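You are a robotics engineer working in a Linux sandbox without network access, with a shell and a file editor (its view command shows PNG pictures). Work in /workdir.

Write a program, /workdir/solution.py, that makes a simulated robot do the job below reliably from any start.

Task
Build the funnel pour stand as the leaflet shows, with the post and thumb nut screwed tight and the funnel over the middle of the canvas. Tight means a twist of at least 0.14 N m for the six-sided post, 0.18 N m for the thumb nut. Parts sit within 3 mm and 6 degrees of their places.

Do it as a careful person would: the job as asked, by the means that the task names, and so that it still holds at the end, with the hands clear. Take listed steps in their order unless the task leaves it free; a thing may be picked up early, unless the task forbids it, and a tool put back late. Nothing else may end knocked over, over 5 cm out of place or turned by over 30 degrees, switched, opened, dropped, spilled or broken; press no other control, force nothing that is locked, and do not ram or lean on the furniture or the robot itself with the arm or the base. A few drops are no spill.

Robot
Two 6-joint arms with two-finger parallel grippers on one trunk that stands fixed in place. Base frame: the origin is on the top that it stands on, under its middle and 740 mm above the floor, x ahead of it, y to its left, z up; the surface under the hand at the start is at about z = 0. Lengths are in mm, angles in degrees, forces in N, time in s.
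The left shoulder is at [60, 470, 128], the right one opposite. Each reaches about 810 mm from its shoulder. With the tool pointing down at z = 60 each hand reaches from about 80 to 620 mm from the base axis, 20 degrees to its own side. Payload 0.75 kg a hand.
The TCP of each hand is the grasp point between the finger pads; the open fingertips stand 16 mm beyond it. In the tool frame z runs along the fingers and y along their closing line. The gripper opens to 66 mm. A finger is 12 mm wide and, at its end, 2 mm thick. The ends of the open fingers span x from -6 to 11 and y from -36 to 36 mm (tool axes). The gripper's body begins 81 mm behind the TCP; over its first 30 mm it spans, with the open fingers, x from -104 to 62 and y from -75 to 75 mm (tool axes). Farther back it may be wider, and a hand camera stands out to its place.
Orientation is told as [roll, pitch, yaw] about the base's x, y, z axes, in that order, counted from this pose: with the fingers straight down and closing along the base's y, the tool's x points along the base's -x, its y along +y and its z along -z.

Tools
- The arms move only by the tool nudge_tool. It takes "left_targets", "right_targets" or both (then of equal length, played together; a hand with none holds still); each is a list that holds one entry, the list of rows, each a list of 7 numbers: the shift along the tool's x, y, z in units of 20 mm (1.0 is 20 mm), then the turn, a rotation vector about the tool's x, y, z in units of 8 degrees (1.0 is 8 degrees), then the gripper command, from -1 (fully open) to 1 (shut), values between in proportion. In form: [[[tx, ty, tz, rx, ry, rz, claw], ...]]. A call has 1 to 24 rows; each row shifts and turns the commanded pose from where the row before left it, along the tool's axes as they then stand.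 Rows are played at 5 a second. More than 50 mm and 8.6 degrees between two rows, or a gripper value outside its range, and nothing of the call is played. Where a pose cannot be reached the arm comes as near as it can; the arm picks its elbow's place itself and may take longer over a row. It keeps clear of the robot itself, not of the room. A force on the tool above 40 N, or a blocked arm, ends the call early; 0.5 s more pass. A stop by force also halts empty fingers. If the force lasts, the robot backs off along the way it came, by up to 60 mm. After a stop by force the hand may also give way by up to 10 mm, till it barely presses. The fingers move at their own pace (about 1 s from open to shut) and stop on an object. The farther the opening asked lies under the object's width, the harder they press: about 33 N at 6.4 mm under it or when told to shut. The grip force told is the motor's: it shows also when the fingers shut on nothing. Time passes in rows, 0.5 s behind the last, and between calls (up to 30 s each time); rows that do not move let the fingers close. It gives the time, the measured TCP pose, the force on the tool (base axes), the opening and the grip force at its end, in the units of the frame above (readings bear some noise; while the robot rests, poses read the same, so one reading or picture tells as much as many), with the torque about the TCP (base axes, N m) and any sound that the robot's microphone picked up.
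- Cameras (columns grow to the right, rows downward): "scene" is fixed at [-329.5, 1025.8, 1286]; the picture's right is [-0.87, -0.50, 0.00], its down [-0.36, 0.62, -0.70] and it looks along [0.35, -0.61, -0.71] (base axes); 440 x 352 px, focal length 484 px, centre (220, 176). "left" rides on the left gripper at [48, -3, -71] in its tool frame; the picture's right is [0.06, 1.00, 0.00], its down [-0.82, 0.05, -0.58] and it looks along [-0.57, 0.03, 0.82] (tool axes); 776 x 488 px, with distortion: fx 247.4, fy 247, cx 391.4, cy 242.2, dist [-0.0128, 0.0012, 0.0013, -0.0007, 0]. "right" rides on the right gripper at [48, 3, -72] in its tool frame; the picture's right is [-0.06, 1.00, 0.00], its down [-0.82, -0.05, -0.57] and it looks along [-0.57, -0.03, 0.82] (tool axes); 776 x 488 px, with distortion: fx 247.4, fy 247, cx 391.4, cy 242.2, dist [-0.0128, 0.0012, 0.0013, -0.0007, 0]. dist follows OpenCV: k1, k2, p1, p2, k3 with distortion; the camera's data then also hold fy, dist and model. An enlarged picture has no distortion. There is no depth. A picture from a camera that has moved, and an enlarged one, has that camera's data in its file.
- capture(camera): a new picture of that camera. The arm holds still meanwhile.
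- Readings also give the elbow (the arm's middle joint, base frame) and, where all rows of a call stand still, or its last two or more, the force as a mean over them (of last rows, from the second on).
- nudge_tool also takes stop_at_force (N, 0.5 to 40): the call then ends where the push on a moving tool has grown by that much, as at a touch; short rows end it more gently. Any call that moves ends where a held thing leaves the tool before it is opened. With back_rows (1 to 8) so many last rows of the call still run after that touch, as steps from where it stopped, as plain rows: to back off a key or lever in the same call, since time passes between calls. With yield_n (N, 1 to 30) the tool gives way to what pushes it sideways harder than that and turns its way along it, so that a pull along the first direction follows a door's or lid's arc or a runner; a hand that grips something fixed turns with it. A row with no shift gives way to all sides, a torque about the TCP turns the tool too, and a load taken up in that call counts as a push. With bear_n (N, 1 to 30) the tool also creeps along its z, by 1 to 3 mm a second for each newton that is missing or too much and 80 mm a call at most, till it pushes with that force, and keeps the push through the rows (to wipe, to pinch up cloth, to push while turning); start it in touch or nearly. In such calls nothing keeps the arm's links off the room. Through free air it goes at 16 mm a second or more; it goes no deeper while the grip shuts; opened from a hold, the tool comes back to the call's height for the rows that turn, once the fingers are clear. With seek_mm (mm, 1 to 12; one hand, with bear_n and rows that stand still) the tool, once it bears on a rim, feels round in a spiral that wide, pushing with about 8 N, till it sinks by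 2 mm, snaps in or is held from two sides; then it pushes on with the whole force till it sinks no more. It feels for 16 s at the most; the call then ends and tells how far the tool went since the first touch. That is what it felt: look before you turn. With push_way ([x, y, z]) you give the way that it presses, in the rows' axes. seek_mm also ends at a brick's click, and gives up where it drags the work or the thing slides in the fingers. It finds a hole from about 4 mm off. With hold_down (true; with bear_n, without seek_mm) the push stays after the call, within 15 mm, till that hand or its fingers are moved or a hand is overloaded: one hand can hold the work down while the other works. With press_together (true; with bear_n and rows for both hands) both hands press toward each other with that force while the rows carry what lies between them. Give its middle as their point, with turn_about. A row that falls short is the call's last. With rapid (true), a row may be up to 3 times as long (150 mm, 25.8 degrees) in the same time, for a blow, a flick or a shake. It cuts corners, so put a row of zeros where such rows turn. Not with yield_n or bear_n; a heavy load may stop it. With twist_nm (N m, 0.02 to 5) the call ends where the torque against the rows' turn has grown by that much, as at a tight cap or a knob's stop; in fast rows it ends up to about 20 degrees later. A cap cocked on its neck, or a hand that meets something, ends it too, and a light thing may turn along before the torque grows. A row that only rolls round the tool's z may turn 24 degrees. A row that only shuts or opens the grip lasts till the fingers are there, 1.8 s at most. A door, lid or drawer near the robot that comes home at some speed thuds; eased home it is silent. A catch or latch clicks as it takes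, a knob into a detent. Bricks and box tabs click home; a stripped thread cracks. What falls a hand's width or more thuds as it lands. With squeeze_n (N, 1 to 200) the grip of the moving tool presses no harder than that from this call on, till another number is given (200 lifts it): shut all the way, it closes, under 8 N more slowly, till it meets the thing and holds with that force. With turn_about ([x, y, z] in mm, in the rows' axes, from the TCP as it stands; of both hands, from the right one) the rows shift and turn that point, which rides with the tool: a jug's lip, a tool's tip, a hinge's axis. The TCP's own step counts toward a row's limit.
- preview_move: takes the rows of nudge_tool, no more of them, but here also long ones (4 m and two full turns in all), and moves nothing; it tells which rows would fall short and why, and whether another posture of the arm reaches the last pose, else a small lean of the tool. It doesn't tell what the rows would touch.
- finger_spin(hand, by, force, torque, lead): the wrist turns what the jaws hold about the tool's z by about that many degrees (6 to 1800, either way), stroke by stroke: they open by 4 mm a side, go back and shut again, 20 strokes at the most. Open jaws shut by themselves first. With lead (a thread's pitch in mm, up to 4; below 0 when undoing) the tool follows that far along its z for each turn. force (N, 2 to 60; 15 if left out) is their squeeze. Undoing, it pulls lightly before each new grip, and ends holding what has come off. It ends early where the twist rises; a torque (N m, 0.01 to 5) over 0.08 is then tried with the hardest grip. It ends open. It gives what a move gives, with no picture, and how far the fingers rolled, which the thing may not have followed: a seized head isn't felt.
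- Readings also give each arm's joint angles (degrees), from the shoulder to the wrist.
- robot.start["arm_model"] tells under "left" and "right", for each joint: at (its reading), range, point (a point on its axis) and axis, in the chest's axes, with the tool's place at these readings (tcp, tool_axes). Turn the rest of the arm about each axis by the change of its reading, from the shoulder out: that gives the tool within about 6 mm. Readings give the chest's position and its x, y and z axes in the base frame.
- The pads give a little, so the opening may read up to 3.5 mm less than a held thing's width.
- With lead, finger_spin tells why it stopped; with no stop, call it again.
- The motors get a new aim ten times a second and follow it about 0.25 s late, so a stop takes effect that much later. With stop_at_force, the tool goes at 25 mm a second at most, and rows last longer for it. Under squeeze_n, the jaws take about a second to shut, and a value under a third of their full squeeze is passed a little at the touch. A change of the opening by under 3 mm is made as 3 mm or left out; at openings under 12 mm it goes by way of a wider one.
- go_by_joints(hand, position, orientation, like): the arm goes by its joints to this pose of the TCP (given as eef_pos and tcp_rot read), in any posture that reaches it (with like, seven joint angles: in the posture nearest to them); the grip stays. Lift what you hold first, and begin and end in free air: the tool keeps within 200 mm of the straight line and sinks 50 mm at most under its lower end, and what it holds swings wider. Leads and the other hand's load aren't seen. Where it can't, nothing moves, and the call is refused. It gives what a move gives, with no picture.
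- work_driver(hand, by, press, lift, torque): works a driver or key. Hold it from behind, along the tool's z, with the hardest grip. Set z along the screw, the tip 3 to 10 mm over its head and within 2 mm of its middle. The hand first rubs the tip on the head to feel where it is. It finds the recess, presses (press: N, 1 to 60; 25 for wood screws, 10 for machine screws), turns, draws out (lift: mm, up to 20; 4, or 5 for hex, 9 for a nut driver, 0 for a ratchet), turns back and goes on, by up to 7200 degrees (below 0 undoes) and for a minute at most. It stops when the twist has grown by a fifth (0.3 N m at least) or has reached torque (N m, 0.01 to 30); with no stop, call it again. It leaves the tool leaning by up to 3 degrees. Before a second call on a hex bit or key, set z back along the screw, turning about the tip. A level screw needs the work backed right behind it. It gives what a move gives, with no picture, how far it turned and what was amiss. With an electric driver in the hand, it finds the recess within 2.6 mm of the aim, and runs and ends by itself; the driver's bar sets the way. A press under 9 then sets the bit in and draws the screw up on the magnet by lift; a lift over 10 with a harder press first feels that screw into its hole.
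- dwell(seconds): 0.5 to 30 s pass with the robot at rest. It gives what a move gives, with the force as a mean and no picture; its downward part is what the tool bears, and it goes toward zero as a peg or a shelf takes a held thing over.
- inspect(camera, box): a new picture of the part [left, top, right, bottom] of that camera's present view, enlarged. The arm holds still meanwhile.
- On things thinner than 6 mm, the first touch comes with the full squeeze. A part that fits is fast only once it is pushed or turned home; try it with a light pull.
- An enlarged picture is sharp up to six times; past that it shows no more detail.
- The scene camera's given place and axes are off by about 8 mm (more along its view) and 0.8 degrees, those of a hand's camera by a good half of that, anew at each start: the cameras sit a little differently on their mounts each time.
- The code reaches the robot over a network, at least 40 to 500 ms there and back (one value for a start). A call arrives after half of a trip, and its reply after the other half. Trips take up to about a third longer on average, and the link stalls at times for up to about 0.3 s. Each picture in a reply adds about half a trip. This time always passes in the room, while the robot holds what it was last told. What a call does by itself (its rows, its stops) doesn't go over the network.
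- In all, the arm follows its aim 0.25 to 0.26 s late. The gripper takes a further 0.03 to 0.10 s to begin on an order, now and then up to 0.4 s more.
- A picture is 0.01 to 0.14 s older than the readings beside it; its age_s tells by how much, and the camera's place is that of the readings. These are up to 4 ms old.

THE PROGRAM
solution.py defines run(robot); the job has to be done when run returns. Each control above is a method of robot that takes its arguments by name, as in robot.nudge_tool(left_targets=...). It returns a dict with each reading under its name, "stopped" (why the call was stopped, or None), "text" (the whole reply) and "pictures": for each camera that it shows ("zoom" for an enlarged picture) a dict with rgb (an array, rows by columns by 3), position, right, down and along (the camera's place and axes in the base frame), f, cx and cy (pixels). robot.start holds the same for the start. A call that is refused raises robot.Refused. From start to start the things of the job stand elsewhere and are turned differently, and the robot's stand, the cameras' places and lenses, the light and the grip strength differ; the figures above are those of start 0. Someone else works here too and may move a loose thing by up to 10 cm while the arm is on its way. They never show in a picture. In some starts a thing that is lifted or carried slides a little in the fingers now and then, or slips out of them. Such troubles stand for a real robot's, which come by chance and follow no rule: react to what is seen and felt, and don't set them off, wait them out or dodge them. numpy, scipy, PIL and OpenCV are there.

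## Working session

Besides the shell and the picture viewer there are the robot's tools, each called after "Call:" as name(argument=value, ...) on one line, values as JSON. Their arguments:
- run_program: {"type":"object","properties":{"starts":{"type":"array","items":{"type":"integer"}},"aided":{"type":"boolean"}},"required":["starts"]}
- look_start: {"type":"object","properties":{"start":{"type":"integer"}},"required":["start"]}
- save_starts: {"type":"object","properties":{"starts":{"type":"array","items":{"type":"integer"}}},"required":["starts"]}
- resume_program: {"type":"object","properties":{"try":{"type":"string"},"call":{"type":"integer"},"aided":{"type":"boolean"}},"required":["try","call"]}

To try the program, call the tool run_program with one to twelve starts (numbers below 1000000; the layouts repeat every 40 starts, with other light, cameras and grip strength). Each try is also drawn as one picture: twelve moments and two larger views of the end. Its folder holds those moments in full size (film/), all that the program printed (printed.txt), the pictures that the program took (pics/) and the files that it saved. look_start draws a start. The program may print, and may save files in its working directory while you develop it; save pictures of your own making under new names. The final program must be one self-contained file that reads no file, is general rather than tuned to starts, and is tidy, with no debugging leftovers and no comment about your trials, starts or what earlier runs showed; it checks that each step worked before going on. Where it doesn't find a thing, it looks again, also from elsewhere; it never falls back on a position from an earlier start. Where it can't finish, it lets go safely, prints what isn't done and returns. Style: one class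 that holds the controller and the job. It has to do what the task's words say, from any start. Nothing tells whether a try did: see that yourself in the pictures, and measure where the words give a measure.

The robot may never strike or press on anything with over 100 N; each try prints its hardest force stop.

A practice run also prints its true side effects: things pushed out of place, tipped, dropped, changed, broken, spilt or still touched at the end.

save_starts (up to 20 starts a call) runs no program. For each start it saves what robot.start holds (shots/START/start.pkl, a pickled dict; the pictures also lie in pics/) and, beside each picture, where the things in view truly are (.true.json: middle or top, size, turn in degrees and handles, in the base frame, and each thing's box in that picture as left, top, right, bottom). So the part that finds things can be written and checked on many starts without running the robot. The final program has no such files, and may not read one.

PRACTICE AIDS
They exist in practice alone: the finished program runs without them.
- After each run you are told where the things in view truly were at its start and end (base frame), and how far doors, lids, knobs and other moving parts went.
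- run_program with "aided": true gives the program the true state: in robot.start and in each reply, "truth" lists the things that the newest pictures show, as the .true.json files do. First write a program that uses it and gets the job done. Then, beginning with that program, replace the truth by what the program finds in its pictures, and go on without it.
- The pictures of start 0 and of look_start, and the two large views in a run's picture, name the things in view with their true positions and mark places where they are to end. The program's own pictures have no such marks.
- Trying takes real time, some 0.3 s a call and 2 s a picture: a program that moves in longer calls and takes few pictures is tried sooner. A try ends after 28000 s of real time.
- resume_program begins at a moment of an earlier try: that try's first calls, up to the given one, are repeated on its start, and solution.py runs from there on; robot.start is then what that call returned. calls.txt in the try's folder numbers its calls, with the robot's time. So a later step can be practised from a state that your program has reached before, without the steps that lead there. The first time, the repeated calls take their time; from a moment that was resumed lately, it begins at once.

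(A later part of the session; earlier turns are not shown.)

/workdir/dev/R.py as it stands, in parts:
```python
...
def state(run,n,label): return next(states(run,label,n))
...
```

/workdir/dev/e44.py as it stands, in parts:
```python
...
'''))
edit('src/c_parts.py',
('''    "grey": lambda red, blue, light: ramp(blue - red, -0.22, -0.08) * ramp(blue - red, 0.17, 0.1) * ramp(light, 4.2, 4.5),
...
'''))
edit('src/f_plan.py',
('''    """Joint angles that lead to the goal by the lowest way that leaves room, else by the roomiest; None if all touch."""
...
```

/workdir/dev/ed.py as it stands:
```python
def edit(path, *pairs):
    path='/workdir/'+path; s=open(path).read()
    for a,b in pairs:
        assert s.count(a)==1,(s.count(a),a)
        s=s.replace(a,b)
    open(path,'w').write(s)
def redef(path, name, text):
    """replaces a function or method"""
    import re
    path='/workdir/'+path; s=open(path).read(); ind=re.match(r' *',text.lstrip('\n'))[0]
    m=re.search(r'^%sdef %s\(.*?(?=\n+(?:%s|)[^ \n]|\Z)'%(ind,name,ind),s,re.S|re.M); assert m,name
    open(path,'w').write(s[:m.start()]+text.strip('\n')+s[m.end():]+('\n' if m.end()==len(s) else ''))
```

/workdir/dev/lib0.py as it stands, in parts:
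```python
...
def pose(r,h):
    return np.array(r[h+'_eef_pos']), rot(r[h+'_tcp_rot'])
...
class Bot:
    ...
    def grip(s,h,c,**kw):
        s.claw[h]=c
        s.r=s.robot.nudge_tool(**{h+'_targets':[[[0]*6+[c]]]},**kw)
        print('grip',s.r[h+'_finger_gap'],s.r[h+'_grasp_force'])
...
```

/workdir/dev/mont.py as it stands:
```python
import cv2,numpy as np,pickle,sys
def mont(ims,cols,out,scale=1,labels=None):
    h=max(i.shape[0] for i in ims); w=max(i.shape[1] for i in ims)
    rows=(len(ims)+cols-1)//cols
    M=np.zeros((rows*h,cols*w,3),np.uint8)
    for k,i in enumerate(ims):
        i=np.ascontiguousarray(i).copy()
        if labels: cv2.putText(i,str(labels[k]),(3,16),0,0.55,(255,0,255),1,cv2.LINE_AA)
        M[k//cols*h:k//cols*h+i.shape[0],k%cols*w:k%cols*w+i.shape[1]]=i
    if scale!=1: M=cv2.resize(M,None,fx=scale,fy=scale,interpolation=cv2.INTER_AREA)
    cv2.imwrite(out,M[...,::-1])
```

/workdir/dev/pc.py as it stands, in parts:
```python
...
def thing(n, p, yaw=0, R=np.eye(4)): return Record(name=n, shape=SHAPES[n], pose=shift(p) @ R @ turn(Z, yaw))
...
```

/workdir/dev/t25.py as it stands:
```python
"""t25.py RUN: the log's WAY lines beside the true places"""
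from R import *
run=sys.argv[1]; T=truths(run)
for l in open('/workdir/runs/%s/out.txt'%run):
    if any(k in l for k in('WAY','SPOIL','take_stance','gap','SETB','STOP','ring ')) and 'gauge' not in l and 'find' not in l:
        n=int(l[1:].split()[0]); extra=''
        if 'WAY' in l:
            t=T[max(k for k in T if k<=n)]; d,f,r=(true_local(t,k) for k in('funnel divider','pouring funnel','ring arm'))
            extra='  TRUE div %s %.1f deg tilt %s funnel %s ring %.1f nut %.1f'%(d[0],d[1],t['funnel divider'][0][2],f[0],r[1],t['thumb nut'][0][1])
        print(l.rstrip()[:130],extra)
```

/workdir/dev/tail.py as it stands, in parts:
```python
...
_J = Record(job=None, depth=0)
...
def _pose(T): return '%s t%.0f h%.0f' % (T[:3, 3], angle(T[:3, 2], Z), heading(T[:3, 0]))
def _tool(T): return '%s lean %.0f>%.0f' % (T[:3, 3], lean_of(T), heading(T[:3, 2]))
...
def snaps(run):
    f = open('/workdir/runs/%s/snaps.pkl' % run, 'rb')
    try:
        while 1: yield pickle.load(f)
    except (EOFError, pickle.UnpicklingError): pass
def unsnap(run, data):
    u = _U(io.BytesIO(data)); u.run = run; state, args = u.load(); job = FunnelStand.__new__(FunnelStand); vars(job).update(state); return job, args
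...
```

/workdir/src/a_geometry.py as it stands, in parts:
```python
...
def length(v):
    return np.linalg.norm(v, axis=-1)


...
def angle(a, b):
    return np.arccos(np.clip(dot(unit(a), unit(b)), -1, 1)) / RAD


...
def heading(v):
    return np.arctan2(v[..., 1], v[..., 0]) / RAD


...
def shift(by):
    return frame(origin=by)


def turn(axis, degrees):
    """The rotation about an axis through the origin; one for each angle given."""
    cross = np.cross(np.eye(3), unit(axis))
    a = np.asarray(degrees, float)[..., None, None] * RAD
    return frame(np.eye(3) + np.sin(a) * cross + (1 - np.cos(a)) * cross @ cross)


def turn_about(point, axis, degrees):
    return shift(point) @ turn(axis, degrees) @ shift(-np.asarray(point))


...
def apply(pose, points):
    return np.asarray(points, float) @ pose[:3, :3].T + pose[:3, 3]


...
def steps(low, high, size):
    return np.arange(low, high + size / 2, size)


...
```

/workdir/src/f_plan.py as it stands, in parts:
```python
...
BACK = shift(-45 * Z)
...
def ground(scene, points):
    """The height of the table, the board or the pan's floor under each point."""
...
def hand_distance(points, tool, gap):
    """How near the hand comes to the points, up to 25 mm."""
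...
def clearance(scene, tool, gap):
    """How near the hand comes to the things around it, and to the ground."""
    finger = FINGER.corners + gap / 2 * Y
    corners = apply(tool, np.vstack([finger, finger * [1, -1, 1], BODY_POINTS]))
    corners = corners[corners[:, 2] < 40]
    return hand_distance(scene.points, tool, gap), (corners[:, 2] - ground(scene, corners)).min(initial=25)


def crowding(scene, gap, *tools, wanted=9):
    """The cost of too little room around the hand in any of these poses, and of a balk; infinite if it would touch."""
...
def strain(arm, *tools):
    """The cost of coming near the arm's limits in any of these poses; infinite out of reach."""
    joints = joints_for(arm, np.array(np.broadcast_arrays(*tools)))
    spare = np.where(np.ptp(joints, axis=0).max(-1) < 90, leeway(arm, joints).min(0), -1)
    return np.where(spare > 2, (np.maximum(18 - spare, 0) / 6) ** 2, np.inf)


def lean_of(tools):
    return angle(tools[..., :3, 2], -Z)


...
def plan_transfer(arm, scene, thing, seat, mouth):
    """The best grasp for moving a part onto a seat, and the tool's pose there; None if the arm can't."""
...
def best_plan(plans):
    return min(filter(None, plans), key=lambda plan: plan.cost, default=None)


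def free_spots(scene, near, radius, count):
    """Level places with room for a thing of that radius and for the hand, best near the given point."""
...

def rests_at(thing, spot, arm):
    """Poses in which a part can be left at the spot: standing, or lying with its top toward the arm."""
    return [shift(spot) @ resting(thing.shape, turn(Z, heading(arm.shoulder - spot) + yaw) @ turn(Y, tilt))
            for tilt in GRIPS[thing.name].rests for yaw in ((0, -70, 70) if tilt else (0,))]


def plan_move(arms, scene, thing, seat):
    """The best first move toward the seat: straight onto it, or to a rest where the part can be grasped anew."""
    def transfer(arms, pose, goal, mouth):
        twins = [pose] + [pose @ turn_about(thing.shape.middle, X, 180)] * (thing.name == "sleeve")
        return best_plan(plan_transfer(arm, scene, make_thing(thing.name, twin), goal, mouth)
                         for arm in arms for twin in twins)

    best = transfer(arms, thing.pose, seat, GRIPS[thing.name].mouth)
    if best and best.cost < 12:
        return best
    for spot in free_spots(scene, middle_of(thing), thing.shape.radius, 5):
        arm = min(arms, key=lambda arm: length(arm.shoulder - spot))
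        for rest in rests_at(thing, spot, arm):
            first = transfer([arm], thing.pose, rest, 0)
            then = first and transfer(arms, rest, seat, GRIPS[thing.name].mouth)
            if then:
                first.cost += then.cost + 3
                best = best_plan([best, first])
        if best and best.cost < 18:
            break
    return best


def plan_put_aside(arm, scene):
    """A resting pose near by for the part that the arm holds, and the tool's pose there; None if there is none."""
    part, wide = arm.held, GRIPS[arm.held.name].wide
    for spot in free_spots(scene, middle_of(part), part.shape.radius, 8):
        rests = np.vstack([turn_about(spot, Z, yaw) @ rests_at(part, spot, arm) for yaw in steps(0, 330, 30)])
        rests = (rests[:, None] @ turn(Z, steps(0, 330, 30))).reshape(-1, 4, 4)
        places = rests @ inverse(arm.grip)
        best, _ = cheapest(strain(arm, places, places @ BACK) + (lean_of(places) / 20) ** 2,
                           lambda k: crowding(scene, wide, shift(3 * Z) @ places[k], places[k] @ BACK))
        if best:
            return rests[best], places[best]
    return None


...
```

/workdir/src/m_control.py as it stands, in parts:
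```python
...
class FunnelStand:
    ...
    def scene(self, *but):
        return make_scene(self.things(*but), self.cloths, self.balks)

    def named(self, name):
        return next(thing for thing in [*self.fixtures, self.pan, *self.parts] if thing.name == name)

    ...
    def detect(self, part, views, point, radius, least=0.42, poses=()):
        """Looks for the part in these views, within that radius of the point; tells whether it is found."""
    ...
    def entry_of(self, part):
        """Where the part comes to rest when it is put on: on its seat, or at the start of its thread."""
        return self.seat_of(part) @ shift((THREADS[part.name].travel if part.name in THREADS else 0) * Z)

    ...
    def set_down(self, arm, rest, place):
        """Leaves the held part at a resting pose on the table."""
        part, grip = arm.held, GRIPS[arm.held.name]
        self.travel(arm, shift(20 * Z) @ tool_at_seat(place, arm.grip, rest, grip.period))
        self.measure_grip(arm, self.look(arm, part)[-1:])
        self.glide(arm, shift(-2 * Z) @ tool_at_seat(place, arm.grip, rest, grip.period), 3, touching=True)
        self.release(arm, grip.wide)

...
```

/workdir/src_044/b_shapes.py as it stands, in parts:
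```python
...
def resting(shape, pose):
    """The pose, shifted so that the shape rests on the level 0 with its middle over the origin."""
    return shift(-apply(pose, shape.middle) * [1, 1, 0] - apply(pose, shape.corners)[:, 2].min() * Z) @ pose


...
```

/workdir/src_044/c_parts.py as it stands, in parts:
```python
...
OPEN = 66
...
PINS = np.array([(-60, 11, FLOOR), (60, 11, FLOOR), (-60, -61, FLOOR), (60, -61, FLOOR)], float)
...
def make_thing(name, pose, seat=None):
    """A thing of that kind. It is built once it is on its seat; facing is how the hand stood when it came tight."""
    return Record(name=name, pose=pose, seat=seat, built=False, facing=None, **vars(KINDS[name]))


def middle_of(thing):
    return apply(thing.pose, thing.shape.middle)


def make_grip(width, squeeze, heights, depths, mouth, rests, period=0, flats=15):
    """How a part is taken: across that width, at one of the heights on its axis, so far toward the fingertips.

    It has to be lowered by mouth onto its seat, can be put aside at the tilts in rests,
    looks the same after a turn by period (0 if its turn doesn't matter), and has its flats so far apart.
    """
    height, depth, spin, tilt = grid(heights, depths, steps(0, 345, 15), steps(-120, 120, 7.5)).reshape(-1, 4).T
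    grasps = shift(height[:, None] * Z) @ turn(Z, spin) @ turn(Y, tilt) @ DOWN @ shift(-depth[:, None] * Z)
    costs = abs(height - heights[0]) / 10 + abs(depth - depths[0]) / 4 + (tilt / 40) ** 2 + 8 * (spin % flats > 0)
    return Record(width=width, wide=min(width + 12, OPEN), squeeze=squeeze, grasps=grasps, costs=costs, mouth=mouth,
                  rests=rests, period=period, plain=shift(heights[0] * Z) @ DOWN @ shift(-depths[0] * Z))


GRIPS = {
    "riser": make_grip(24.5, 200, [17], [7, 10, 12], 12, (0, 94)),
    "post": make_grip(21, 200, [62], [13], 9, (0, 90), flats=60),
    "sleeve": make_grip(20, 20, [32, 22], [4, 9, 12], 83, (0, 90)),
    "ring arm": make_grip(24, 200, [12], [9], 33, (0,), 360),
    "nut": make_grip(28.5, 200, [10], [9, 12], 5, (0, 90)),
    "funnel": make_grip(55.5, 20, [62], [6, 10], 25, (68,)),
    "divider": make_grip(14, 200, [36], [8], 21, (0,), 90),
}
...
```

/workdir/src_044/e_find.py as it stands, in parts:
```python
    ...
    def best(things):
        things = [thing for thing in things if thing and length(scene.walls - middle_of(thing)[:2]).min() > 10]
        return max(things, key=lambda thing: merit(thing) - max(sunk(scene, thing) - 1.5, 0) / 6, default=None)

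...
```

```bash
cd /workdir/dev; for s in 226 258 269 272 207; do echo == $s; python3 t25.py 047_start$s | grep "WAY\|SPOIL\|SETB\|stance" | cut -c1-130; done; grep -B8 -A8 SETBACK ../runs/047_start272/out.txt | cut -c1-150
```

```text
== 226
#847  WAY [1.7 1.4 0. ]   TRUE div [-0.2 -0.7] 0.0 deg tilt 0 funnel [0.  0.3] ring 1.0 nut -169.0
#853  take_stance right at [203.8 -86.7 182.9] lean 15>144 miss [-0.3  0.3 -0.8] 
#873  WAY [-0.8  0.   0. ]   TRUE div [1. 0.] 0.0 deg tilt 0 funnel [0.  0.3] ring 1.0 nut -169.0
#873  SPOIL 
#879  take_stance right at [200.  -84.  182.9] lean 0>70 miss [-0.1  0.1 -0.1] 
#899  WAY [ 1.8 -0.7  0. ]   TRUE div [-0.7  1.5] -1.0 deg tilt 0 funnel [0.  0.3] ring 1.0 nut -169.0
#904  take_stance right at [202.4 -85.1 182.6] lean 0>81 miss [ 0.1 -0.1 -0.9] 
#924  WAY [-1.2  0.5 -0. ]   TRUE div [ 2.  -0.2] -1.0 deg tilt 0 funnel [1. 0.] ring 1.0 nut -169.0
== 258
#852  WAY [-0.   1.3 -0. ]   TRUE div [ 0.7 -0.7] 0.0 deg tilt 0 funnel [ 0.7 -0.7] ring 0.0 nut 67.0
#852  SPOIL 
#859  take_stance right at [205.9 -48.1 182.7] lean 15>-41 miss [ 0.4 -0.2 -0.1] 
#879  WAY [-2.3 -0.7  0. ]   TRUE div [3.  0.8] 1.0 deg tilt 0 funnel [1.9 0.1] ring 0.0 nut 67.0
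#887  take_stance right at [206.9 -51.7 183. ] lean 15>120 miss [ 0.1 -0.1 -0.1] 
#907  WAY [-0.9  0.1  0. ]   TRUE div [0.9 0.3] 1.0 deg tilt 0 funnel [1.9 0.1] ring 0.0 nut 67.0
#907  SPOIL 
#916  take_stance right at [206.2 -52.3 182.6] lean 0>168 miss [0.1 0.3 0.3] 
#936  WAY [-1.6  1.1 -0. ]   TRUE div [ 1.6 -0.9] 1.0 deg tilt 0 funnel [1.9 0.1] ring 0.0 nut 67.0
== 269
#920  WAY [-3.   0.3 -0. ]   TRUE div [ 3.7 -0. ] 0.0 deg tilt 0 funnel [ 3.7 -0. ] ring 2.0 nut 127.0
#925  take_stance right at [189.1 -53.6 182. ] lean 0>-87 miss [-0.4 -0.  -0. ] 
#945  WAY [-0.5  0.2  0. ]   TRUE div [1.7 0.3] 0.0 deg tilt 0 funnel [2.7 0.1] ring 2.0 nut 127.0
#945  SPOIL 
#954  take_stance right at [187.3 -52.7 182.3] lean 0>65 miss [ 0.4  0.3 -0.3] 
#974  WAY [-0.6 -1.4 -0. ]   TRUE div [0.9 1.5] 3.0 deg tilt 0 funnel [2.7 0.1] ring 2.0 nut 127.0
#984  take_stance right at [189.  -53.4 182.1] lean 0>165 miss [-1.6 -0.3  0.3] 
#1004 WAY [ 0.8  1.6 -0. ]   TRUE div [ 1.6 -0.7] 2.0 deg tilt 0 funnel [2.7 0.1] ring 2.0 nut 127.0
== 272
#529    SETBACK the ring arm has moved 
#936  WAY [-2.8  0.6 -0. ]   TRUE div [2.6 0.1] 0.0 deg tilt 0 funnel [1.5 1. ] ring 1.0 nut 21.0
#944  take_stance left at [274.4   7.7 182.8] lean 15>-108 miss [ 0.1 -0.1  0.1] 
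#966  WAY [-0.5  0.2 -0. ]   TRUE div [-0.4 -0.2] 0.0 deg tilt 0 funnel [1.5 1. ] ring 1.0 nut 21.0
#966  SPOIL 
#974  take_stance left at [273.2   8.8 182.1] lean 15>-122 miss [-0.3 -0.1  0.3] 
#996  WAY [-3.9  1.6  0. ]   TRUE div [ 3.7 -0.8] 0.0 deg tilt 0 funnel [2.6 0.1] ring 1.0 nut 21.0
#1001 take_stance left at [274.9   7.2 182.3] lean 15>-118 miss [ 0.4  0.2 -0.3] 
#1023 WAY [-0.3 -0.8 -0. ]   TRUE div [-0.5  0.8] 0.0 deg tilt 0 funnel [ 0.6 -0.1] ring 1.0 nut 21.0
== 207
#902  WAY [2.2 0.6 0. ]   TRUE div [-1.8 -0.3] 0.0 deg tilt 0 funnel [-1.9  0.7] ring -1.0 nut -155.0
#911  take_stance right at [181.7 -56.3 182.9] lean 0>10 miss [0.2 0.5 0.1] 
#931  WAY [ 0.7 -0.3  0. ]   TRUE div [-0.9  0.8] 0.0 deg tilt 0 funnel [-0.9  0.8] ring -1.0 nut -155.0
#931  SPOIL 
#939  take_stance right at [179.9 -54.2 182.1] lean 0>78 miss [-0.1 -1.2 -1.9] 
#959  WAY [ 0.2  1.9 -0. ]   TRUE div [ 0.3 -1.1] 0.0 deg tilt 0 funnel [-0.8 -0.2] ring -1.0 nut -155.0
#963  take_stance right at [181.3 -56.2 182.9] lean 0>79 miss [-0.2  0.3 -0.1] 
#983  WAY [ 0.1  0.7 -0. ]   TRUE div [ 0.2 -0.1] 0.0 deg tilt 0 funnel [-0.8 -0.2] ring -1.0 nut -155.0
#516    track_pan True [271.4 -19.5  -0.2] t0 h174 0.57/0.58 
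#516    find sleeve [263.5 -99.3  78.3] t0 h-180 0.77/0.85 
#516    on_seat True [-0.1 -0.2  1.5] 
#516  STEP 10
#516  install ring arm
#524    find ring arm [ 344.1 -351.6    5.2] t1 h179 0.58/0.83 
#524    on_seat False [-246.   -97.6 -120. ] 
#524    plan_move right 0.0 pick [ 344.3 -351.4   27.2] lean 0>-143 place [263.7 -99.7 147.8] lean 0>162  
#529    SETBACK the ring arm has moved
#529  recover
#535    track_pan True [270.9 -20.1  -0.1] t0 h174 0.68/0.31 
#535    place_pan 30.0
#535      plan_pan_place [270.9 -20.1  -0.1] t0 h174 
#535  STEP 10
#535  install ring arm
#543    find ring arm [ 298.7 -309.    15.4] t2 h10 0.27/0.18 
#543    find ring arm [ 416.6 -285.3    5.5] t1 h-168 0.59/0.82 
```

```bash
cd /workdir/dev; cat > t29.py <<'E'
from R import *
import time
J,(a,k)=state('047_start248',660,'detect'); nut,views=a[0],a[1]
J.detect(*a,**k); print(sol._pose(nut.pose))
sc=J.scene(nut); arm=J.right; grip=GRIPS['nut']
picks=nut.pose@grip.grasps; c=strain(arm,picks,picks@BACK,shift(50*Z)@picks)
ok=(c<np.inf)&(lean_of(picks)<80)&(abs(picks[:,2,1])<0.75)
own=apply(nut.pose,nut.skin)
import collections; best=collections.defaultdict(list)
for i in np.where(ok)[0]:
    t=crowding(sc,grip.wide,picks[i],picks[i]@shift(-20*Z))+crowding(sc,OPEN,picks[i]@BACK)/2
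    best[round(lean_of(picks[i])/7.5)*7.5].append((hand_distance(own,picks[i],grip.wide)>=2,t,c[i],clearance(sc,picks[i],grip.wide),heading(picks[i][:3,2])))
for l in sorted(best):
    v=[x for x in best[l] if x[0] and x[1]<np.inf]
    print(l,len(best[l]),len(v),v and min(v,key=lambda x:x[1]+x[2]), max(x[3][1] for x in best[l]))
print(free_spots(sc,middle_of(nut),nut.shape.radius,5))
E
python3 t29.py
```

```text
   find nut [ 139.6 -311.1   15.8] t178 h146 0.70/0.97 
[ 139.6 -311.1   15.8] t178 h114
60.0 71 0 [] -10.470246026375163
67.5 63 0 [] -24.762516156752763
75.0 58 0 [] -38.39754571668751
[array([ 140., -300.,    0.]), array([ 215., -330.,    6.]), array([ 140., -225.,    0.]), array([ 275., -375.,    6.]), array([ 335., -330.,    6.])]
```

```bash
cd /workdir/dev; python3 - <<'E'
from ed import *
edit('src/c_parts.py',('steps(-120, 120, 7.5)','steps(-150, 150, 7.5)'),('"nut": make_grip(28.5, 200, [10], [9, 12]','"nut": make_grip(28.5, 200, [10, 7], [9, 12]'),('[6, 10], 25, (68,))','[6, 10], 25, (68, 90))'))
E
cat > t30.py <<'E'
"""t30.py RUN name tilt count: plans for a part that fell to random places"""
from R import *
import time,sys
sol.log=lambda *a:None
run=sys.argv[1]; STEP={'riser':3,'post':8,'sleeve':9,'ring arm':10,'nut':11,'funnel':13,'divider':14}
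for spec in sys.argv[2:]:
    name,tilt,count=spec.split(':'); tilt=int(tilt); rng=np.random.default_rng(1)
    d=[d for n,l,d in snaps(run) if l=='step' and unsnap(run,d)[1][0]==STEP[name]][0]; J,_=unsnap(run,d); sol._J.job=J; vars(J).setdefault('balks',[])
    part=J.named(name)
    if name=='riser': part.seat=('pan',PINS[1],np.eye(4))
    sc=J.scene(part); done=0
    while done<int(count):
        p=np.array([rng.uniform(120,450),rng.uniform(0,380)*(1 if name=='riser' else -1),0]); p[2]=ground(sc,p[None])[0]
        part.pose=shift(p)@resting(part.shape,turn(Z,rng.uniform(0,360))@turn(Y,tilt)@turn(Z,30*(name=='post')))
        if sc.tree.query(apply(part.pose,part.skin))[0].min()<2: continue
        done+=1; t=time.time(); seat=J.entry_of(part); r=plan_move(J.arms,sc,part,seat)
        print(name,tilt,p.round(),'room %.0f'%sc.tree.query(apply(part.pose,part.skin))[0].min(),r and '%s %.1f pick %s place %s %s'%(r.arm.hand,r.cost,sol._tool(part.pose@r.grasp),sol._tool(r.place),'' if r.seat is seat else 'REST t%.0f'%angle(r.seat[:3,2],Z)),'%.0fs'%(time.time()-t),flush=True)
E
(python3 t30.py 047_start272 nut:180:8 funnel:180:6 divider:115:6 > /tmp/a.txt &  python3 t30.py 047_start272 riser:180:6 nut:90:5 nut:35:4 'ring arm:180:2' divider:40:4 funnel:68:5 > /tmp/b.txt; wait); cat /tmp/a.txt /tmp/b.txt
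```

```text
Still running in the background as job /tmp/bash_jobs.1000/457e7214acb0 (pid 14244).
```

```bash
cat /tmp/a.txt /tmp/b.txt; cat /tmp/bash_jobs.1000/457e7214acb0/stderr | tail
```

```text
nut 180 [ 289. -361.    6.] room 69 right 22.7 pick [ 283.8 -354.4   22.5] lean 45>-53 place [ 472.7 -441.4   23.1] lean 45>-107 REST t90 76s
nut 180 [ 433. -118.    0.] room 45 left 24.7 pick [ 432.7 -110.    16.5] lean 45>-88 place [406.8 156.6  29.1] lean 45>69 REST t90 51s
nut 180 [ 393. -155.    0.] room 15 None 68s
nut 180 [ 129. -286.    0.] room 77 right 22.7 pick [ 125.  -278.9   16.5] lean 45>-61 place [ 472.7 -441.4   23.1] lean 45>-107 REST t90 45s
nut 180 [ 229. -300.    6.] room 11 right 24.7 pick [ 233.6 -306.6   22.5] lean 45>124 place [ 472.7 -441.4   23.1] lean 45>-107 REST t90 63s
nut 180 [270. -51.   8.] room 15 None 52s
nut 180 [ 187. -100.    8.] room 4 right 27.9 pick [ 187.2 -108.2   24.5] lean 45>90 place [ 164.  -210.    23.1] lean 45>180 REST t90 64s
nut 180 [ 213. -184.    0.] room 45 right 22.7 pick [ 215.9 -192.2   16.5] lean 45>113 place [ 472.7 -441.4   23.1] lean 45>-107 REST t90 63s
funnel 180 [ 289. -361.    6.] room 55 right 22.2 pick [ 286.4 -357.8   22.2] lean 45>-53 place [ 119.3 -181.7   32.2] lean 45>-175 REST t90 20s
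funnel 180 [ 433. -118.    0.] room 32 right 23.4 pick [ 429.  -119.8   16.2] lean 45>17 place [ 119.3 -181.7   32.2] lean 45>-175 REST t90 36s
funnel 180 [ 129. -286.    0.] room 64 right 22.2 pick [ 133.2 -287.5   16.2] lean 45>164 place [ 119.3 -181.7   32.2] lean 45>-175 REST t90 24s
funnel 180 [ 213. -184.    0.] room 31 right 22.2 pick [ 214.2 -188.3   16.2] lean 45>113 place [ 119.3 -181.7   32.2] lean 45>-175 REST t90 41s
funnel 180 [ 133. -201.    0.] room 57 right 22.2 pick [ 129.  -199.8   16.2] lean 45>-15 place [ 119.3 -181.7   32.2] lean 45>-175 REST t90 35s
funnel 180 [ 141. -244.    0.] room 64 right 22.2 pick [ 136.7 -242.    16.2] lean 45>-23 place [ 119.3 -181.7   32.2] lean 45>-175 REST t90 31s
divider 115 [ 289. -361.    6.] room 78 None 2s
divider 115 [ 433. -118.    0.] room 40 None 4s
divider 115 [ 393. -155.    0.] room 16 right 18.9 pick [ 375.  -161.3   20.3] lean 47>18 place [ 254.4 -235.1   45.1] lean 68>-41 REST t0 3s
divider 115 [ 129. -286.    0.] room 74 right 15.5 pick [ 110.2 -289.    20. ] lean 50>-5 place [ 132.7 -269.1   39.1] lean 68>-7 REST t0 0s
divider 115 [ 229. -300.    6.] room 105 right 8.0 pick [ 222.4 -281.    25.5] lean 55>-71 place [265.4   6.4 178.3] lean 60>-6  0s
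divider 115 [ 187. -100.    8.] room 4 right 15.1 pick [ 187.2 -118.7   28.3] lean 47>90 place [ 133.  -222.7   39.1] lean 68>-18 REST t0 0s
riser 180 [289. 361.   0.] room 21 left 26.4 pick [283.9 360.6  21.7] lean 30>7 place [471.6 428.9  18.7] lean 56>105 REST t94 76s
riser 180 [433. 118.   6.] room 6 left 30.4 pick [428.6 120.8  27.7] lean 30>-28 place [471.4 413.9  18.7] lean 56>103 REST t94 40s
riser 180 [129. 286.   0.] room 78 left 21.6 pick [121.4 284.5  19.1] lean 52>14 place [470.2 341.5  21.4] lean 33>93 REST t94 42s
riser 180 [229. 300.   6.] room 6 left 26.4 pick [220.2 299.   24. ] lean 60>4 place [142.4 209.9  22.1] lean 26>177 REST t94 60s
riser 180 [270.  51.   8.] room 26 left 22.3 pick [262.2  53.6  27.1] lean 52>-20 place [409.2 236.6  27.4] lean 33>77 REST t94 44s
riser 180 [213. 184.   6.] room 6 left 21.6 pick [202.2 185.6  25. ] lean 60>-7 place [409.2 236.8  29.9] lean 26>77 REST t94 43s
nut 90 [ 289. -361.    6.] room 67 right 8.0 pick [ 293.2 -355.7   28.4] lean 30>-128 place [ 258.3 -105.   168.7] lean 60>39  1s
nut 90 [ 433. -118.    0.] room 48 right 6.9 pick [ 429.5 -116.6   22.4] lean 30>-28 place [ 258.3 -105.   165.7] lean 60>39  3s
nut 90 [ 393. -155.    0.] room 14 right 11.2 pick [ 385.1 -158.1   25. ] lean 30>18 place [ 266.  -110.3  170.2] lean 60>99  2s
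nut 90 [ 129. -286.    0.] room 76 right 7.4 pick [ 120.2 -285.7   24.7] lean 33>-10 place [ 266.  -110.3  170.2] lean 60>99  1s
nut 90 [ 229. -300.    6.] room 15 right 14.8 pick [ 226.  -301.1   32.2] lean 15>19 place [ 217.2 -357.7   32.2] lean 15>-125 REST t90 11s
nut 35 [ 289. -361.    6.] room 67 right 0.8 pick [ 291.  -358.5   27.9] lean 13>-128 place [ 267.7 -100.4  172.5] lean 23>174  0s
nut 35 [ 433. -118.    0.] room 44 right 0.6 pick [ 429.1 -116.4   21.5] lean 20>-28 place [ 262.  -100.4  172.9] lean 15>9  2s
nut 35 [ 393. -155.    0.] room 13 right 2.9 pick [ 390.8 -156.3   25. ] lean 5>18 place [ 269.9 -102.2  174.6] lean 30>159  4s
nut 35 [ 129. -286.    0.] room 76 right 1.8 pick [ 124.8 -286.2   24.7] lean 14>-10 place [ 259.8 -100.8  175.3] lean 22>9  1s
ring arm 180 [ 289. -361.    6.] room 44 None 0s
ring arm 180 [ 393. -155.    0.] room 16 None 0s
divider 40 [ 289. -361.    6.] room 81 right 0.7 pick [ 296.7 -351.2   55.9] lean 25>-128 place [272.1   3.6 182.1] lean 15>83  0s
divider 40 [ 433. -118.    0.] room 41 right 1.0 pick [ 422.7 -113.1   50.2] lean 18>-28 place [272.    2.6 181.7] lean 23>83  0s
divider 40 [ 393. -155.    0.] room 22 right 0.7 pick [ 381.2 -159.9   49.8] lean 26>27 place [271.5   3.7 182.1] lean 15>69  0s
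divider 40 [ 129. -286.    0.] room 72 right 1.1 pick [ 117.  -287.7   50. ] lean 23>-16 place [269.5   4.4 181.7] lean 23>24  0s
funnel 68 [ 289. -361.    6.] room 45 right 2.9 pick [ 305.1 -340.5   41.6] lean 30>-128 place [272.1   1.8 151.3] lean 37>54  0s
funnel 68 [ 433. -118.    0.] room 14 right 3.6 pick [ 410.4 -106.7   36. ] lean 23>-28 place [276.9   1.5 150.7] lean 45>129  2s
funnel 68 [ 129. -286.    0.] room 49 right 3.3 pick [ 103.  -290.8   35.2] lean 38>-16 place [272.1   1.8 151.3] lean 37>54  0s
funnel 68 [ 213. -184.    0.] room 27 right 2.6 pick [ 239.9 -187.1   34.6] lean 46>-179 place [276.1   3.4 152. ] lean 23>145  1s
funnel 68 [ 133. -201.    0.] room 60 right 2.3 pick [ 106.5 -193.9   34.7] lean 46>-15 place [272.9   2.9 152.1] lean 22>55  0s
```

```bash
cd /workdir/dev; grep -n -A6 "^def resting" ../src/*.py; cat drop.py; python3 - <<'E'
from ed import *
edit('src/c_parts.py',('steps(-150, 150, 7.5)','steps(-172.5, 180, 7.5)'))
redef('src/f_plan.py','rests_at','''
def rests_at(thing, spot, arm, tilts):
    """Poses at these tilts in which a part can be left at the spot; if it lies, with its top toward the arm."""
    return [shift(spot) @ resting(thing.shape, turn(Z, heading(arm.shoulder - spot) + yaw) @ turn(Y, tilt))
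            for tilt in tilts for yaw in ((0, -70, 70) if tilt else (0,))]
''')
redef('src/f_plan.py','plan_move','''
def plan_move(arms, scene, thing, seat):
    """The best first move toward the seat: straight onto it, or to a rest where the part can be grasped anew.

    An overturned part that can't be righted where it lies is first brought to a free spot.
    """
    def transfer(arms, pose, goal, mouth):
        twins = [pose] + [pose @ turn_about(thing.shape.middle, X, 180)] * (thing.name == "sleeve")
        return best_plan(plan_transfer(arm, scene, make_thing(thing.name, twin), goal, mouth)
                         for arm in arms for twin in twins)

    def moves_to(spot, tilts):
        arm = min(arms, key=lambda arm: length(arm.shoulder - spot))
        return filter(None, (transfer([arm], thing.pose, rest, 0) for rest in rests_at(thing, spot, arm, tilts)))

    grip, tilt = GRIPS[thing.name], angle(thing.pose[:3, 2], Z)
    best = transfer(arms, thing.pose, seat, grip.mouth)
    if best and best.cost < 12:
        return best
    spots = free_spots(scene, middle_of(thing), thing.shape.radius, 5)
    for spot in spots:
        for first in moves_to(spot, grip.rests):
            then = transfer(arms, first.seat, seat, grip.mouth)
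            if then:
                first.cost += then.cost + 3
                best = best_plan([best, first])
        if best and best.cost < 18:
            break
    return best or tilt > 100 and best_plan(move for spot in spots[1:] for move in moves_to(spot, [tilt]))
''')
edit('src/f_plan.py',('''    part, wide = arm.held, GRIPS[arm.held.name].wide
''','''    part, grip = arm.held, GRIPS[arm.held.name]
'''),('''        rests = np.vstack([turn_about(spot, Z, yaw) @ rests_at(part, spot, arm) for yaw in steps(0, 330, 30)])
        rests = (rests[:, None] @ turn(Z, steps(0, 330, 30))).reshape(-1, 4, 4)
''','''        rests = turn_about(spot, Z, steps(0, 330, 30))[:, None] @ rests_at(part, spot, arm, grip.rests)
        rests = (rests[:, :, None] @ turn(Z, steps(0, 330, 30))).reshape(-1, 4, 4)
'''),('crowding(scene, wide, shift(3 * Z) @ places[k]','crowding(scene, grip.wide, shift(3 * Z) @ places[k]'))
E
(timeout 560 python3 t30.py 047_start272 nut:180:3 > /tmp/a.txt &  timeout 560 python3 t30.py 047_start272 divider:115:12 'ring arm:180:2' > /tmp/b.txt; wait); cat /tmp/a.txt /tmp/b.txt
```

```text
../src/b_shapes.py:66:def resting(shape, pose):
../src/b_shapes.py-67-    """The pose, shifted so that the shape rests on the level 0 with its middle over the origin."""
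../src/b_shapes.py-68-    return shift(-apply(pose, shape.middle) * [1, 1, 0] - apply(pose, shape.corners)[:, 2].min() * Z) @ pose
../src/b_shapes.py-69-
../src/b_shapes.py-70-
../src/b_shapes.py-71-def hides(shape, eye, points):
../src/b_shapes.py-72-    """Which points lie behind the shape, seen from the eye; all in the shape's frame."""
# drops each named part once, at a random moment of its way, within _J.near of the pan's middle
_send = FunnelStand.send
_J.dice = np.random.default_rng()
def _send2(s, arm, moves, **o):
    part = arm.held
    if part and part.name in _J.drops and _J.sweeping and not o:
        way = [arm.tool]
        for m in moves: way.append(way[-1] @ motion(m))
        ok = [k for k in range(1, len(way)) if length((way[k] - s.pan.pose)[:2, 3]) < _J.near]
        if ok and (_J.dice.random() < 0.6 or length((way[-1] - s.seat_of(part))[:2, 3]) < 70):
            _J.drops.remove(part.name); _send(s, arm, moves[:_J.dice.choice(ok)]); log('DROP', part.name, _pose(part.pose))
            s.robot.nudge_tool(**{arm.hand + '_targets': [[[0] * 6 + [max(1 - (arm.gap + 8) / 33, -1)]] * 2]})
            return _send(s, arm, np.zeros((8, 6)))
    return _send(s, arm, moves, **o)
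FunnelStand.send = _send2
_sweep = FunnelStand.sweep
def _sweep2(s, *a):
    _J.sweeping = True
    try: return _sweep(s, *a)
    finally: _J.sweeping = False
FunnelStand.sweep = _sweep2
_J.sweeping, _J.near, _J.drops = False, 200, []
nut 180 [ 289. -361.    6.] room 69 right 22.7 pick [ 296.7 -364.5   22.5] lean 45>157 place [ 472.7 -441.4   23.1] lean 45>-107 REST t90 75s
nut 180 [ 433. -118.    0.] room 45 left 24.7 pick [ 432.7 -110.    16.5] lean 45>-88 place [406.8 156.6  29.1] lean 45>69 REST t90 62s
nut 180 [ 393. -155.    0.] room 15 right 17.8 pick [ 391.7 -151.1   19.1] lean 23>-72 place [ 249.3 -373.3   25.1] lean 23>-158 REST t180 179s
divider 115 [ 289. -361.    6.] room 78 right 6.0 pick [ 299.1 -348.2   28.1] lean 25>-128 place [ 152.  -296.4   22.1] lean 25>137 REST t115 3s
divider 115 [ 433. -118.    0.] room 40 right 6.4 pick [ 419.3 -111.3   22.5] lean 18>-28 place [ 262.4 -324.1   28.5] lean 18>36 REST t115 6s
divider 115 [ 393. -155.    0.] room 16 right 18.9 pick [ 375.  -161.3   20.3] lean 47>18 place [ 254.4 -235.1   45.1] lean 68>-41 REST t0 3s
divider 115 [ 129. -286.    0.] room 74 right 15.5 pick [ 110.2 -289.    20. ] lean 50>-5 place [ 132.7 -269.1   39.1] lean 68>-7 REST t0 0s
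divider 115 [ 229. -300.    6.] room 105 right 8.0 pick [ 222.4 -281.    25.5] lean 55>-71 place [265.4   6.4 178.3] lean 60>-6  0s
divider 115 [ 187. -100.    8.] room 4 right 15.1 pick [ 187.2 -118.7   28.3] lean 47>90 place [ 133.  -222.7   39.1] lean 68>-18 REST t0 0s
divider 115 [ 213. -184.    0.] room 37 right 17.1 pick [ 231.6 -184.8   20. ] lean 50>-169 place [ 225.4 -234.2   45.1] lean 68>-51 REST t0 1s
divider 115 [ 437. -275.    6.] room 9 None 5s
divider 115 [ 133. -201.    0.] room 63 right 8.0 pick [ 114.  -195.9   19.5] lean 55>-15 place [265.4   6.4 178.3] lean 60>-6  0s
divider 115 [ 141. -244.    0.] room 97 right 11.8 pick [ 152.  -258.9   20.3] lean 47>127 place [ 133.  -237.6   39.1] lean 68>-19 REST t0 0s
divider 115 [316. -99.   8.] room 12 right 6.1 pick [ 324.5 -112.8   30.1] lean 25>122 place [ 153.  -235.2   22.1] lean 25>142 REST t115 5s
divider 115 [ 288. -194.    0.] room 33 None 6s
ring arm 180 [ 289. -361.    6.] room 44 None 0s
ring arm 180 [ 393. -155.    0.] room 16 None 0s
```

```bash
cd /workdir/dev; python3 - <<'E'
from ed import *
edit('src/c_parts.py',('make_grip(14, 200, [36], [8], 21','make_grip(14, 200, [36], [8, 12], 21'))
E
timeout 500 python3 t30.py 047_start272 divider:115:12 divider:0:3; python3 mk.py 047_start248 656
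```

```text
divider 115 [ 289. -361.    6.] room 78 right 25.1 pick [ 296.8 -341.7   28.7] lean 50>-89 place [281.7  -1.1 177.5] lean 75>144  5s
divider 115 [ 433. -118.    0.] room 40 right 6.4 pick [ 419.3 -111.3   22.5] lean 18>-28 place [ 262.4 -324.1   28.5] lean 18>36 REST t115 12s
divider 115 [ 393. -155.    0.] room 16 right 13.3 pick [ 371.3 -162.5   21.8] lean 55>18 place [261.9   6.7 180.3] lean 60>-6  2s
divider 115 [ 129. -286.    0.] room 74 right 13.0 pick [ 106.3 -289.1   21.4] lean 57>-2 place [273.9  -4.6 180.3] lean 60>99  1s
divider 115 [ 229. -300.    6.] room 105 right 8.0 pick [ 222.4 -281.    25.5] lean 55>-71 place [265.4   6.4 178.3] lean 60>-6  0s
divider 115 [ 187. -100.    8.] room 4 right 14.6 pick [ 187.2 -121.7   31. ] lean 47>90 place [ 129.5 -221.6   40.6] lean 68>-18 REST t0 1s
divider 115 [ 213. -184.    0.] room 37 right 9.6 pick [ 235.5 -184.5   21.4] lean 57>-171 place [262.6   9.4 180.3] lean 60>-21  0s
divider 115 [ 437. -275.    6.] room 9 None 11s
divider 115 [ 133. -201.    0.] room 63 right 8.0 pick [ 114.  -195.9   19.5] lean 55>-15 place [265.4   6.4 178.3] lean 60>-6  0s
divider 115 [ 141. -244.    0.] room 97 right 9.7 pick [ 154.4 -262.1   21.8] lean 55>127 place [261.9   6.7 180.3] lean 60>-6  0s
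divider 115 [316. -99.   8.] room 12 right 22.3 pick [ 329.3 -114.7   31.7] lean 43>144 place [261.5   9.8 177.4] lean 75>-21  6s
divider 115 [ 288. -194.    0.] room 33 right 12.7 pick [ 288.6 -216.1   23. ] lean 47>91 place [ 251.6 -232.7   46.6] lean 68>-41 REST t0 1s
divider 0 [ 289. -361.    6.] room 88 right 0.1 pick [ 288.1 -361.8   49.9] lean 8>37 place [271.9   4.7 182.3] lean 8>68  0s
divider 0 [ 433. -118.    0.] room 40 right 0.1 pick [ 432.3 -117.8   43.9] lean 8>-43 place [271.9   4.7 182.3] lean 8>68  0s
divider 0 [ 393. -155.    0.] room 15 right 0.1 pick [ 393.2 -156.5   43.9] lean 8>93 place [271.9   4.7 182.3] lean 8>68  0s
```

Call:
resume_program(try="047_start248", call=656, aided=true)

```text
start 248: the program ran to its end; ended at 1758 s after 322 calls; force stops 0; side effects: none; picture: runs/048_start248/film.png
truly, at the start (base frame, mm): drip pan middle [350.0, -27.0, 11.0], turned 177.0 degrees; canvas riser middle [393.0, 316.0, 21.0], turned 93.0 degrees; canvas riser middle [396.0, 258.0, 21.0], turned 93.0 degrees; canvas riser middle [403.0, 164.0, 21.0], turned 40.0 degrees; canvas riser middle [338.0, 122.0, 21.0], turned -16.0 degrees; small canvas middle [268.0, 222.0, 49.0], turned -87.0 degrees; spacer sleeve middle [479.0, -260.0, 9.0], turned 95.0 degrees; ring arm middle [340.0, -384.0, 16.0], turned -2.0 degrees; pouring funnel middle [332.0, -229.0, 43.0], turned 169.0 degrees; funnel divider middle [246.0, -220.0, 28.0], turned -110.0 degrees; six-sided post middle [405.0, -385.0, 82.0], turned 90.0 degrees; thumb nut middle [151.0, -273.0, 8.0], turned -81.0 degrees; funnel stand leaflet middle [595.0, -27.0, 133.0], turned -89.0 degrees; riser board middle [308.0, 224.0, 21.0], turned -87.0 degrees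; funnel board middle [315.0, -305.0, 31.0], turned -90.0 degrees; red painting t-shirt middle [256.0, -579.0, 35.0], its own corners (two of the hem, then the upper outer ends) [[197.0, -603.0, 1.0], [247.0, -556.0, 1.0], [362.0, -589.0, 1.0], [281.0, -618.0, 1.0]], the middle of its top edge [272.0, -600.0, 77.0], 17% lying open
truly, at the end (base frame, mm): drip pan middle [271.0, -17.0, 11.0], turned -178.0 degrees; canvas riser middle [212.0, -30.0, 23.0], turned -62.0 degrees; canvas riser middle [332.0, -26.0, 23.0], turned -129.0 degrees; canvas riser middle [210.0, 42.0, 23.0], turned -34.0 degrees; small canvas middle [271.0, 8.0, 46.0], turned -178.0 degrees; spacer sleeve middle [273.0, -97.0, 101.0], turned 9.0 degrees; ring arm middle [271.0, -37.0, 136.0], turned -178.0 degrees; pouring funnel middle [270.0, 8.0, 121.0], turned 72.0 degrees; funnel divider middle [271.0, 8.0, 158.0], turned -179.0 degrees; six-sided post middle [273.0, -97.0, 84.0], turned 152.0 degrees; thumb nut middle [273.0, -97.0, 154.0], turned 24.0 degrees; funnel board middle [313.0, -305.0, 31.0], turned -91.0 degrees; yellow towel middle [285.0, 486.0, 22.0], its own corners [[229.0, 531.0, 1.0], [191.0, 446.0, 28.0], [217.0, 419.0, 1.0], [424.0, 424.0, 3.0]], 28% lying open; riser board middle [308.0, 224.0, 21.0], turned -87.0 degrees; red painting t-shirt middle [256.0, -579.0, 35.0], its own corners (two of the hem, then the upper outer ends) [[197.0, -603.0, 1.0], [247.0, -556.0, 1.0], [362.0, -589.0, 1.0], [281.0, -618.0, 1.0]], the middle of its top edge [272.0, -600.0, 77.0], 17% lying open
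The stand is built.
```

```bash
cd /workdir; cp solution_044.py solution.py; ls runs | tail -8; cut -c1-170 runs/048_start248/out.txt | grep -v "track_pan True" | head -80
```

```text
046_start241
047_start207
047_start226
047_start248
047_start258
047_start269
047_start272
048_start248
#656  STEP 11
#656  install nut
#665    find nut [ 139.5 -311.3   15.9] t178 h-176 0.69/0.97 
#665    on_seat False [ 135.4  211.8 -130.9] 
#665    plan_move right 22.7 pick [ 147.6 -313.7   17.5] lean 44>164 place [ 222.9 -334.2   29.1] lean 45>152 REST (68s)
#670    confirm [ 140.1 -311.5   16.2] t179 h101 0.72 
#674    take_hold nut in tool [ 5.1 -1.   5.8] h68 F[ 0.8 -1.2  6.1] gap 28.5 
#675    set_down right
#681      measure_grip in tool [ 5.4 -0.1  6. ] axis [-70.5   2.7  70.9] h68 0.76 
#694    find nut [ 221.1 -333.9   21.2] t90 h-120 0.83/0.45 
#694    on_seat False [  54.1  235.5 -125.6] 
#694    plan_move right 3.6 pick [ 205.6 -325.    25.6] lean 60>-30 place [267.8 -99.  172.6] lean 30>16  
#699    confirm [ 220.1 -332.9   20.7] t90 h-48 0.82 
#704    take_hold nut in tool [-5.  -0.5 17.5] h-0 F[-0.6  3.   4.9] gap 26.9 
#705    insert right nut
#711      measure_grip in tool [-5.8 -0.7 19.3] axis [ 57.4   5.9 -81.7] h5 0.73 
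#711      track_base [270.8 -98.8   9.2] t0 h-58 0.47 
#723      feel_down False foot [1.6 0.9 6.7] 
#723      lower False miss [1.5 0.7 6.6] F[-0.7  1.8 10.3] gap 26.9 
#728      measure_grip in tool [-4.5 -1.2 20.1] axis [ 47.5   8.9 -87.6] h5 0.78 
#728      track_base [270.8 -97.    9. ] t0 h-58 0.67 
#742      feel_down True foot [-0.3  0.2  0.8] 
#743      lower True miss [-0.3  0.2  0.4] F[-1.7 -0.5 12.6] gap 26.9 
#754    find nut [271.6 -97.3 154.6] t0 h12 0.85/0.86 
#754    on_seat True [-0.7  0.5  7.5] 
#754  tighten nut
#758    confirm [271.6 -97.  154.8] t0 h-3 0.86 
#834    STOP stopped in row 24 (right hand): the torque grew by the amount asked; the commanded pose is
#838    snug True q5 101 T 0.35 F[-1.6 -3.4  0.3] gap 26.9 
#850  find nut [272.2 -97.5 146.7] t1 h-44 0.80/0.92 
#850  STEP 12
#854  gauge ring arm [-0.5 -0.3  0.5 -2.1] 0.85 
#854  ring_offset 0.54 
#854  STEP 13
#854  install funnel
#862    find funnel [ 327.8 -229.5    7.8] t0 h3 0.66/0.88 (3s)
#862    on_seat False [-53.9 237.3 -76.9] 
#862    plan_move right 0.4 pick [ 328.3 -230.    75.7] lean 8>158 place [269.8   6.2 152.3] lean 8>60  
#867    confirm [ 327.6 -230.1    7.6] t0 h-142 0.69 
#870    take_hold funnel in tool [ 8.2  0.4 66.6] h120 F[2.6 1.1 5.4] gap 54.2 
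#871    insert right funnel
#876      measure_grip in tool [ 7.9  0.5 66.9] axis [-13.   -1.1 -99.1] h121 0.71 
#876      track_base [271.3 -97.5 127.2] t0 h91 0.78 
#891      feel_down True foot [-0.1 -0.6 17.8] 
#893      lower True miss [ 0.2  1.2 -0.3] F[ 3.5  9.3 11.6] gap 54.2 
#905    find funnel [270.8   9.1  86. ] t0 h119 0.64/0.90 (4s)
#905    on_seat True [-1.2 -2.2  0.6] 
#905  STEP 14
#905  install divider
#914    find divider [ 242.5 -218.4    6.8] t1 h69 0.66/0.93 
#914    on_seat False [  31.3  228.  -130.9] 
#914    plan_move right 0.1 pick [ 242.8 -219.2   50.8] lean 7>129 place [270.1   8.1 182.9] lean 8>61  
#918    confirm [ 241.4 -219.     6.3] t1 h68 0.90 
#922    take_hold divider in tool [ 4.4 -0.2 42. ] h-120 F[-2.5 -2.8  2.1] gap 12.5 
#923    insert right divider
#928      measure_grip in tool [ 3.8 -0.2 41.9] axis [-12.6   0.7 -99.2] h-120 0.76 
#928      track_base [270.2   8.4  85.9] t0 h145 0.65 
#940      feel_down True foot [ 0.1 -0.6 15.9] 
#942      lower True miss [ 0.7  0.2 -1.2] F[4.  8.1 8.8] gap 12.5 
#954    find divider [271.3   9.  137.8] t1 h1 0.71/0.87 
#954    on_seat True [-2.6 -0.5 -0.2] 
#954  STEP 15
#954  install_canvas 1.6
#958    gauge canvas [-0.7  0.6  0.5  0.1] 0.73 
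#964  gauge ring arm [-0.5 -0.2 -0.1 -2.1] | funnel [ -0.1  -0.6   2.5 -35.5] 0.62 
#964  ring_offset 0.48 
#964  install divider
#973    find divider [271.3   8.6 137.8] t0 h1 0.70/0.90 
#973    on_seat True [-1.6 -1.1 -2. ] 
#977  gauge divider [ -1.2  -0.1  -0.6 179.8] 0.88 
#977  STEP 16
#978  END t=1758 cpu=107 mem=310
```

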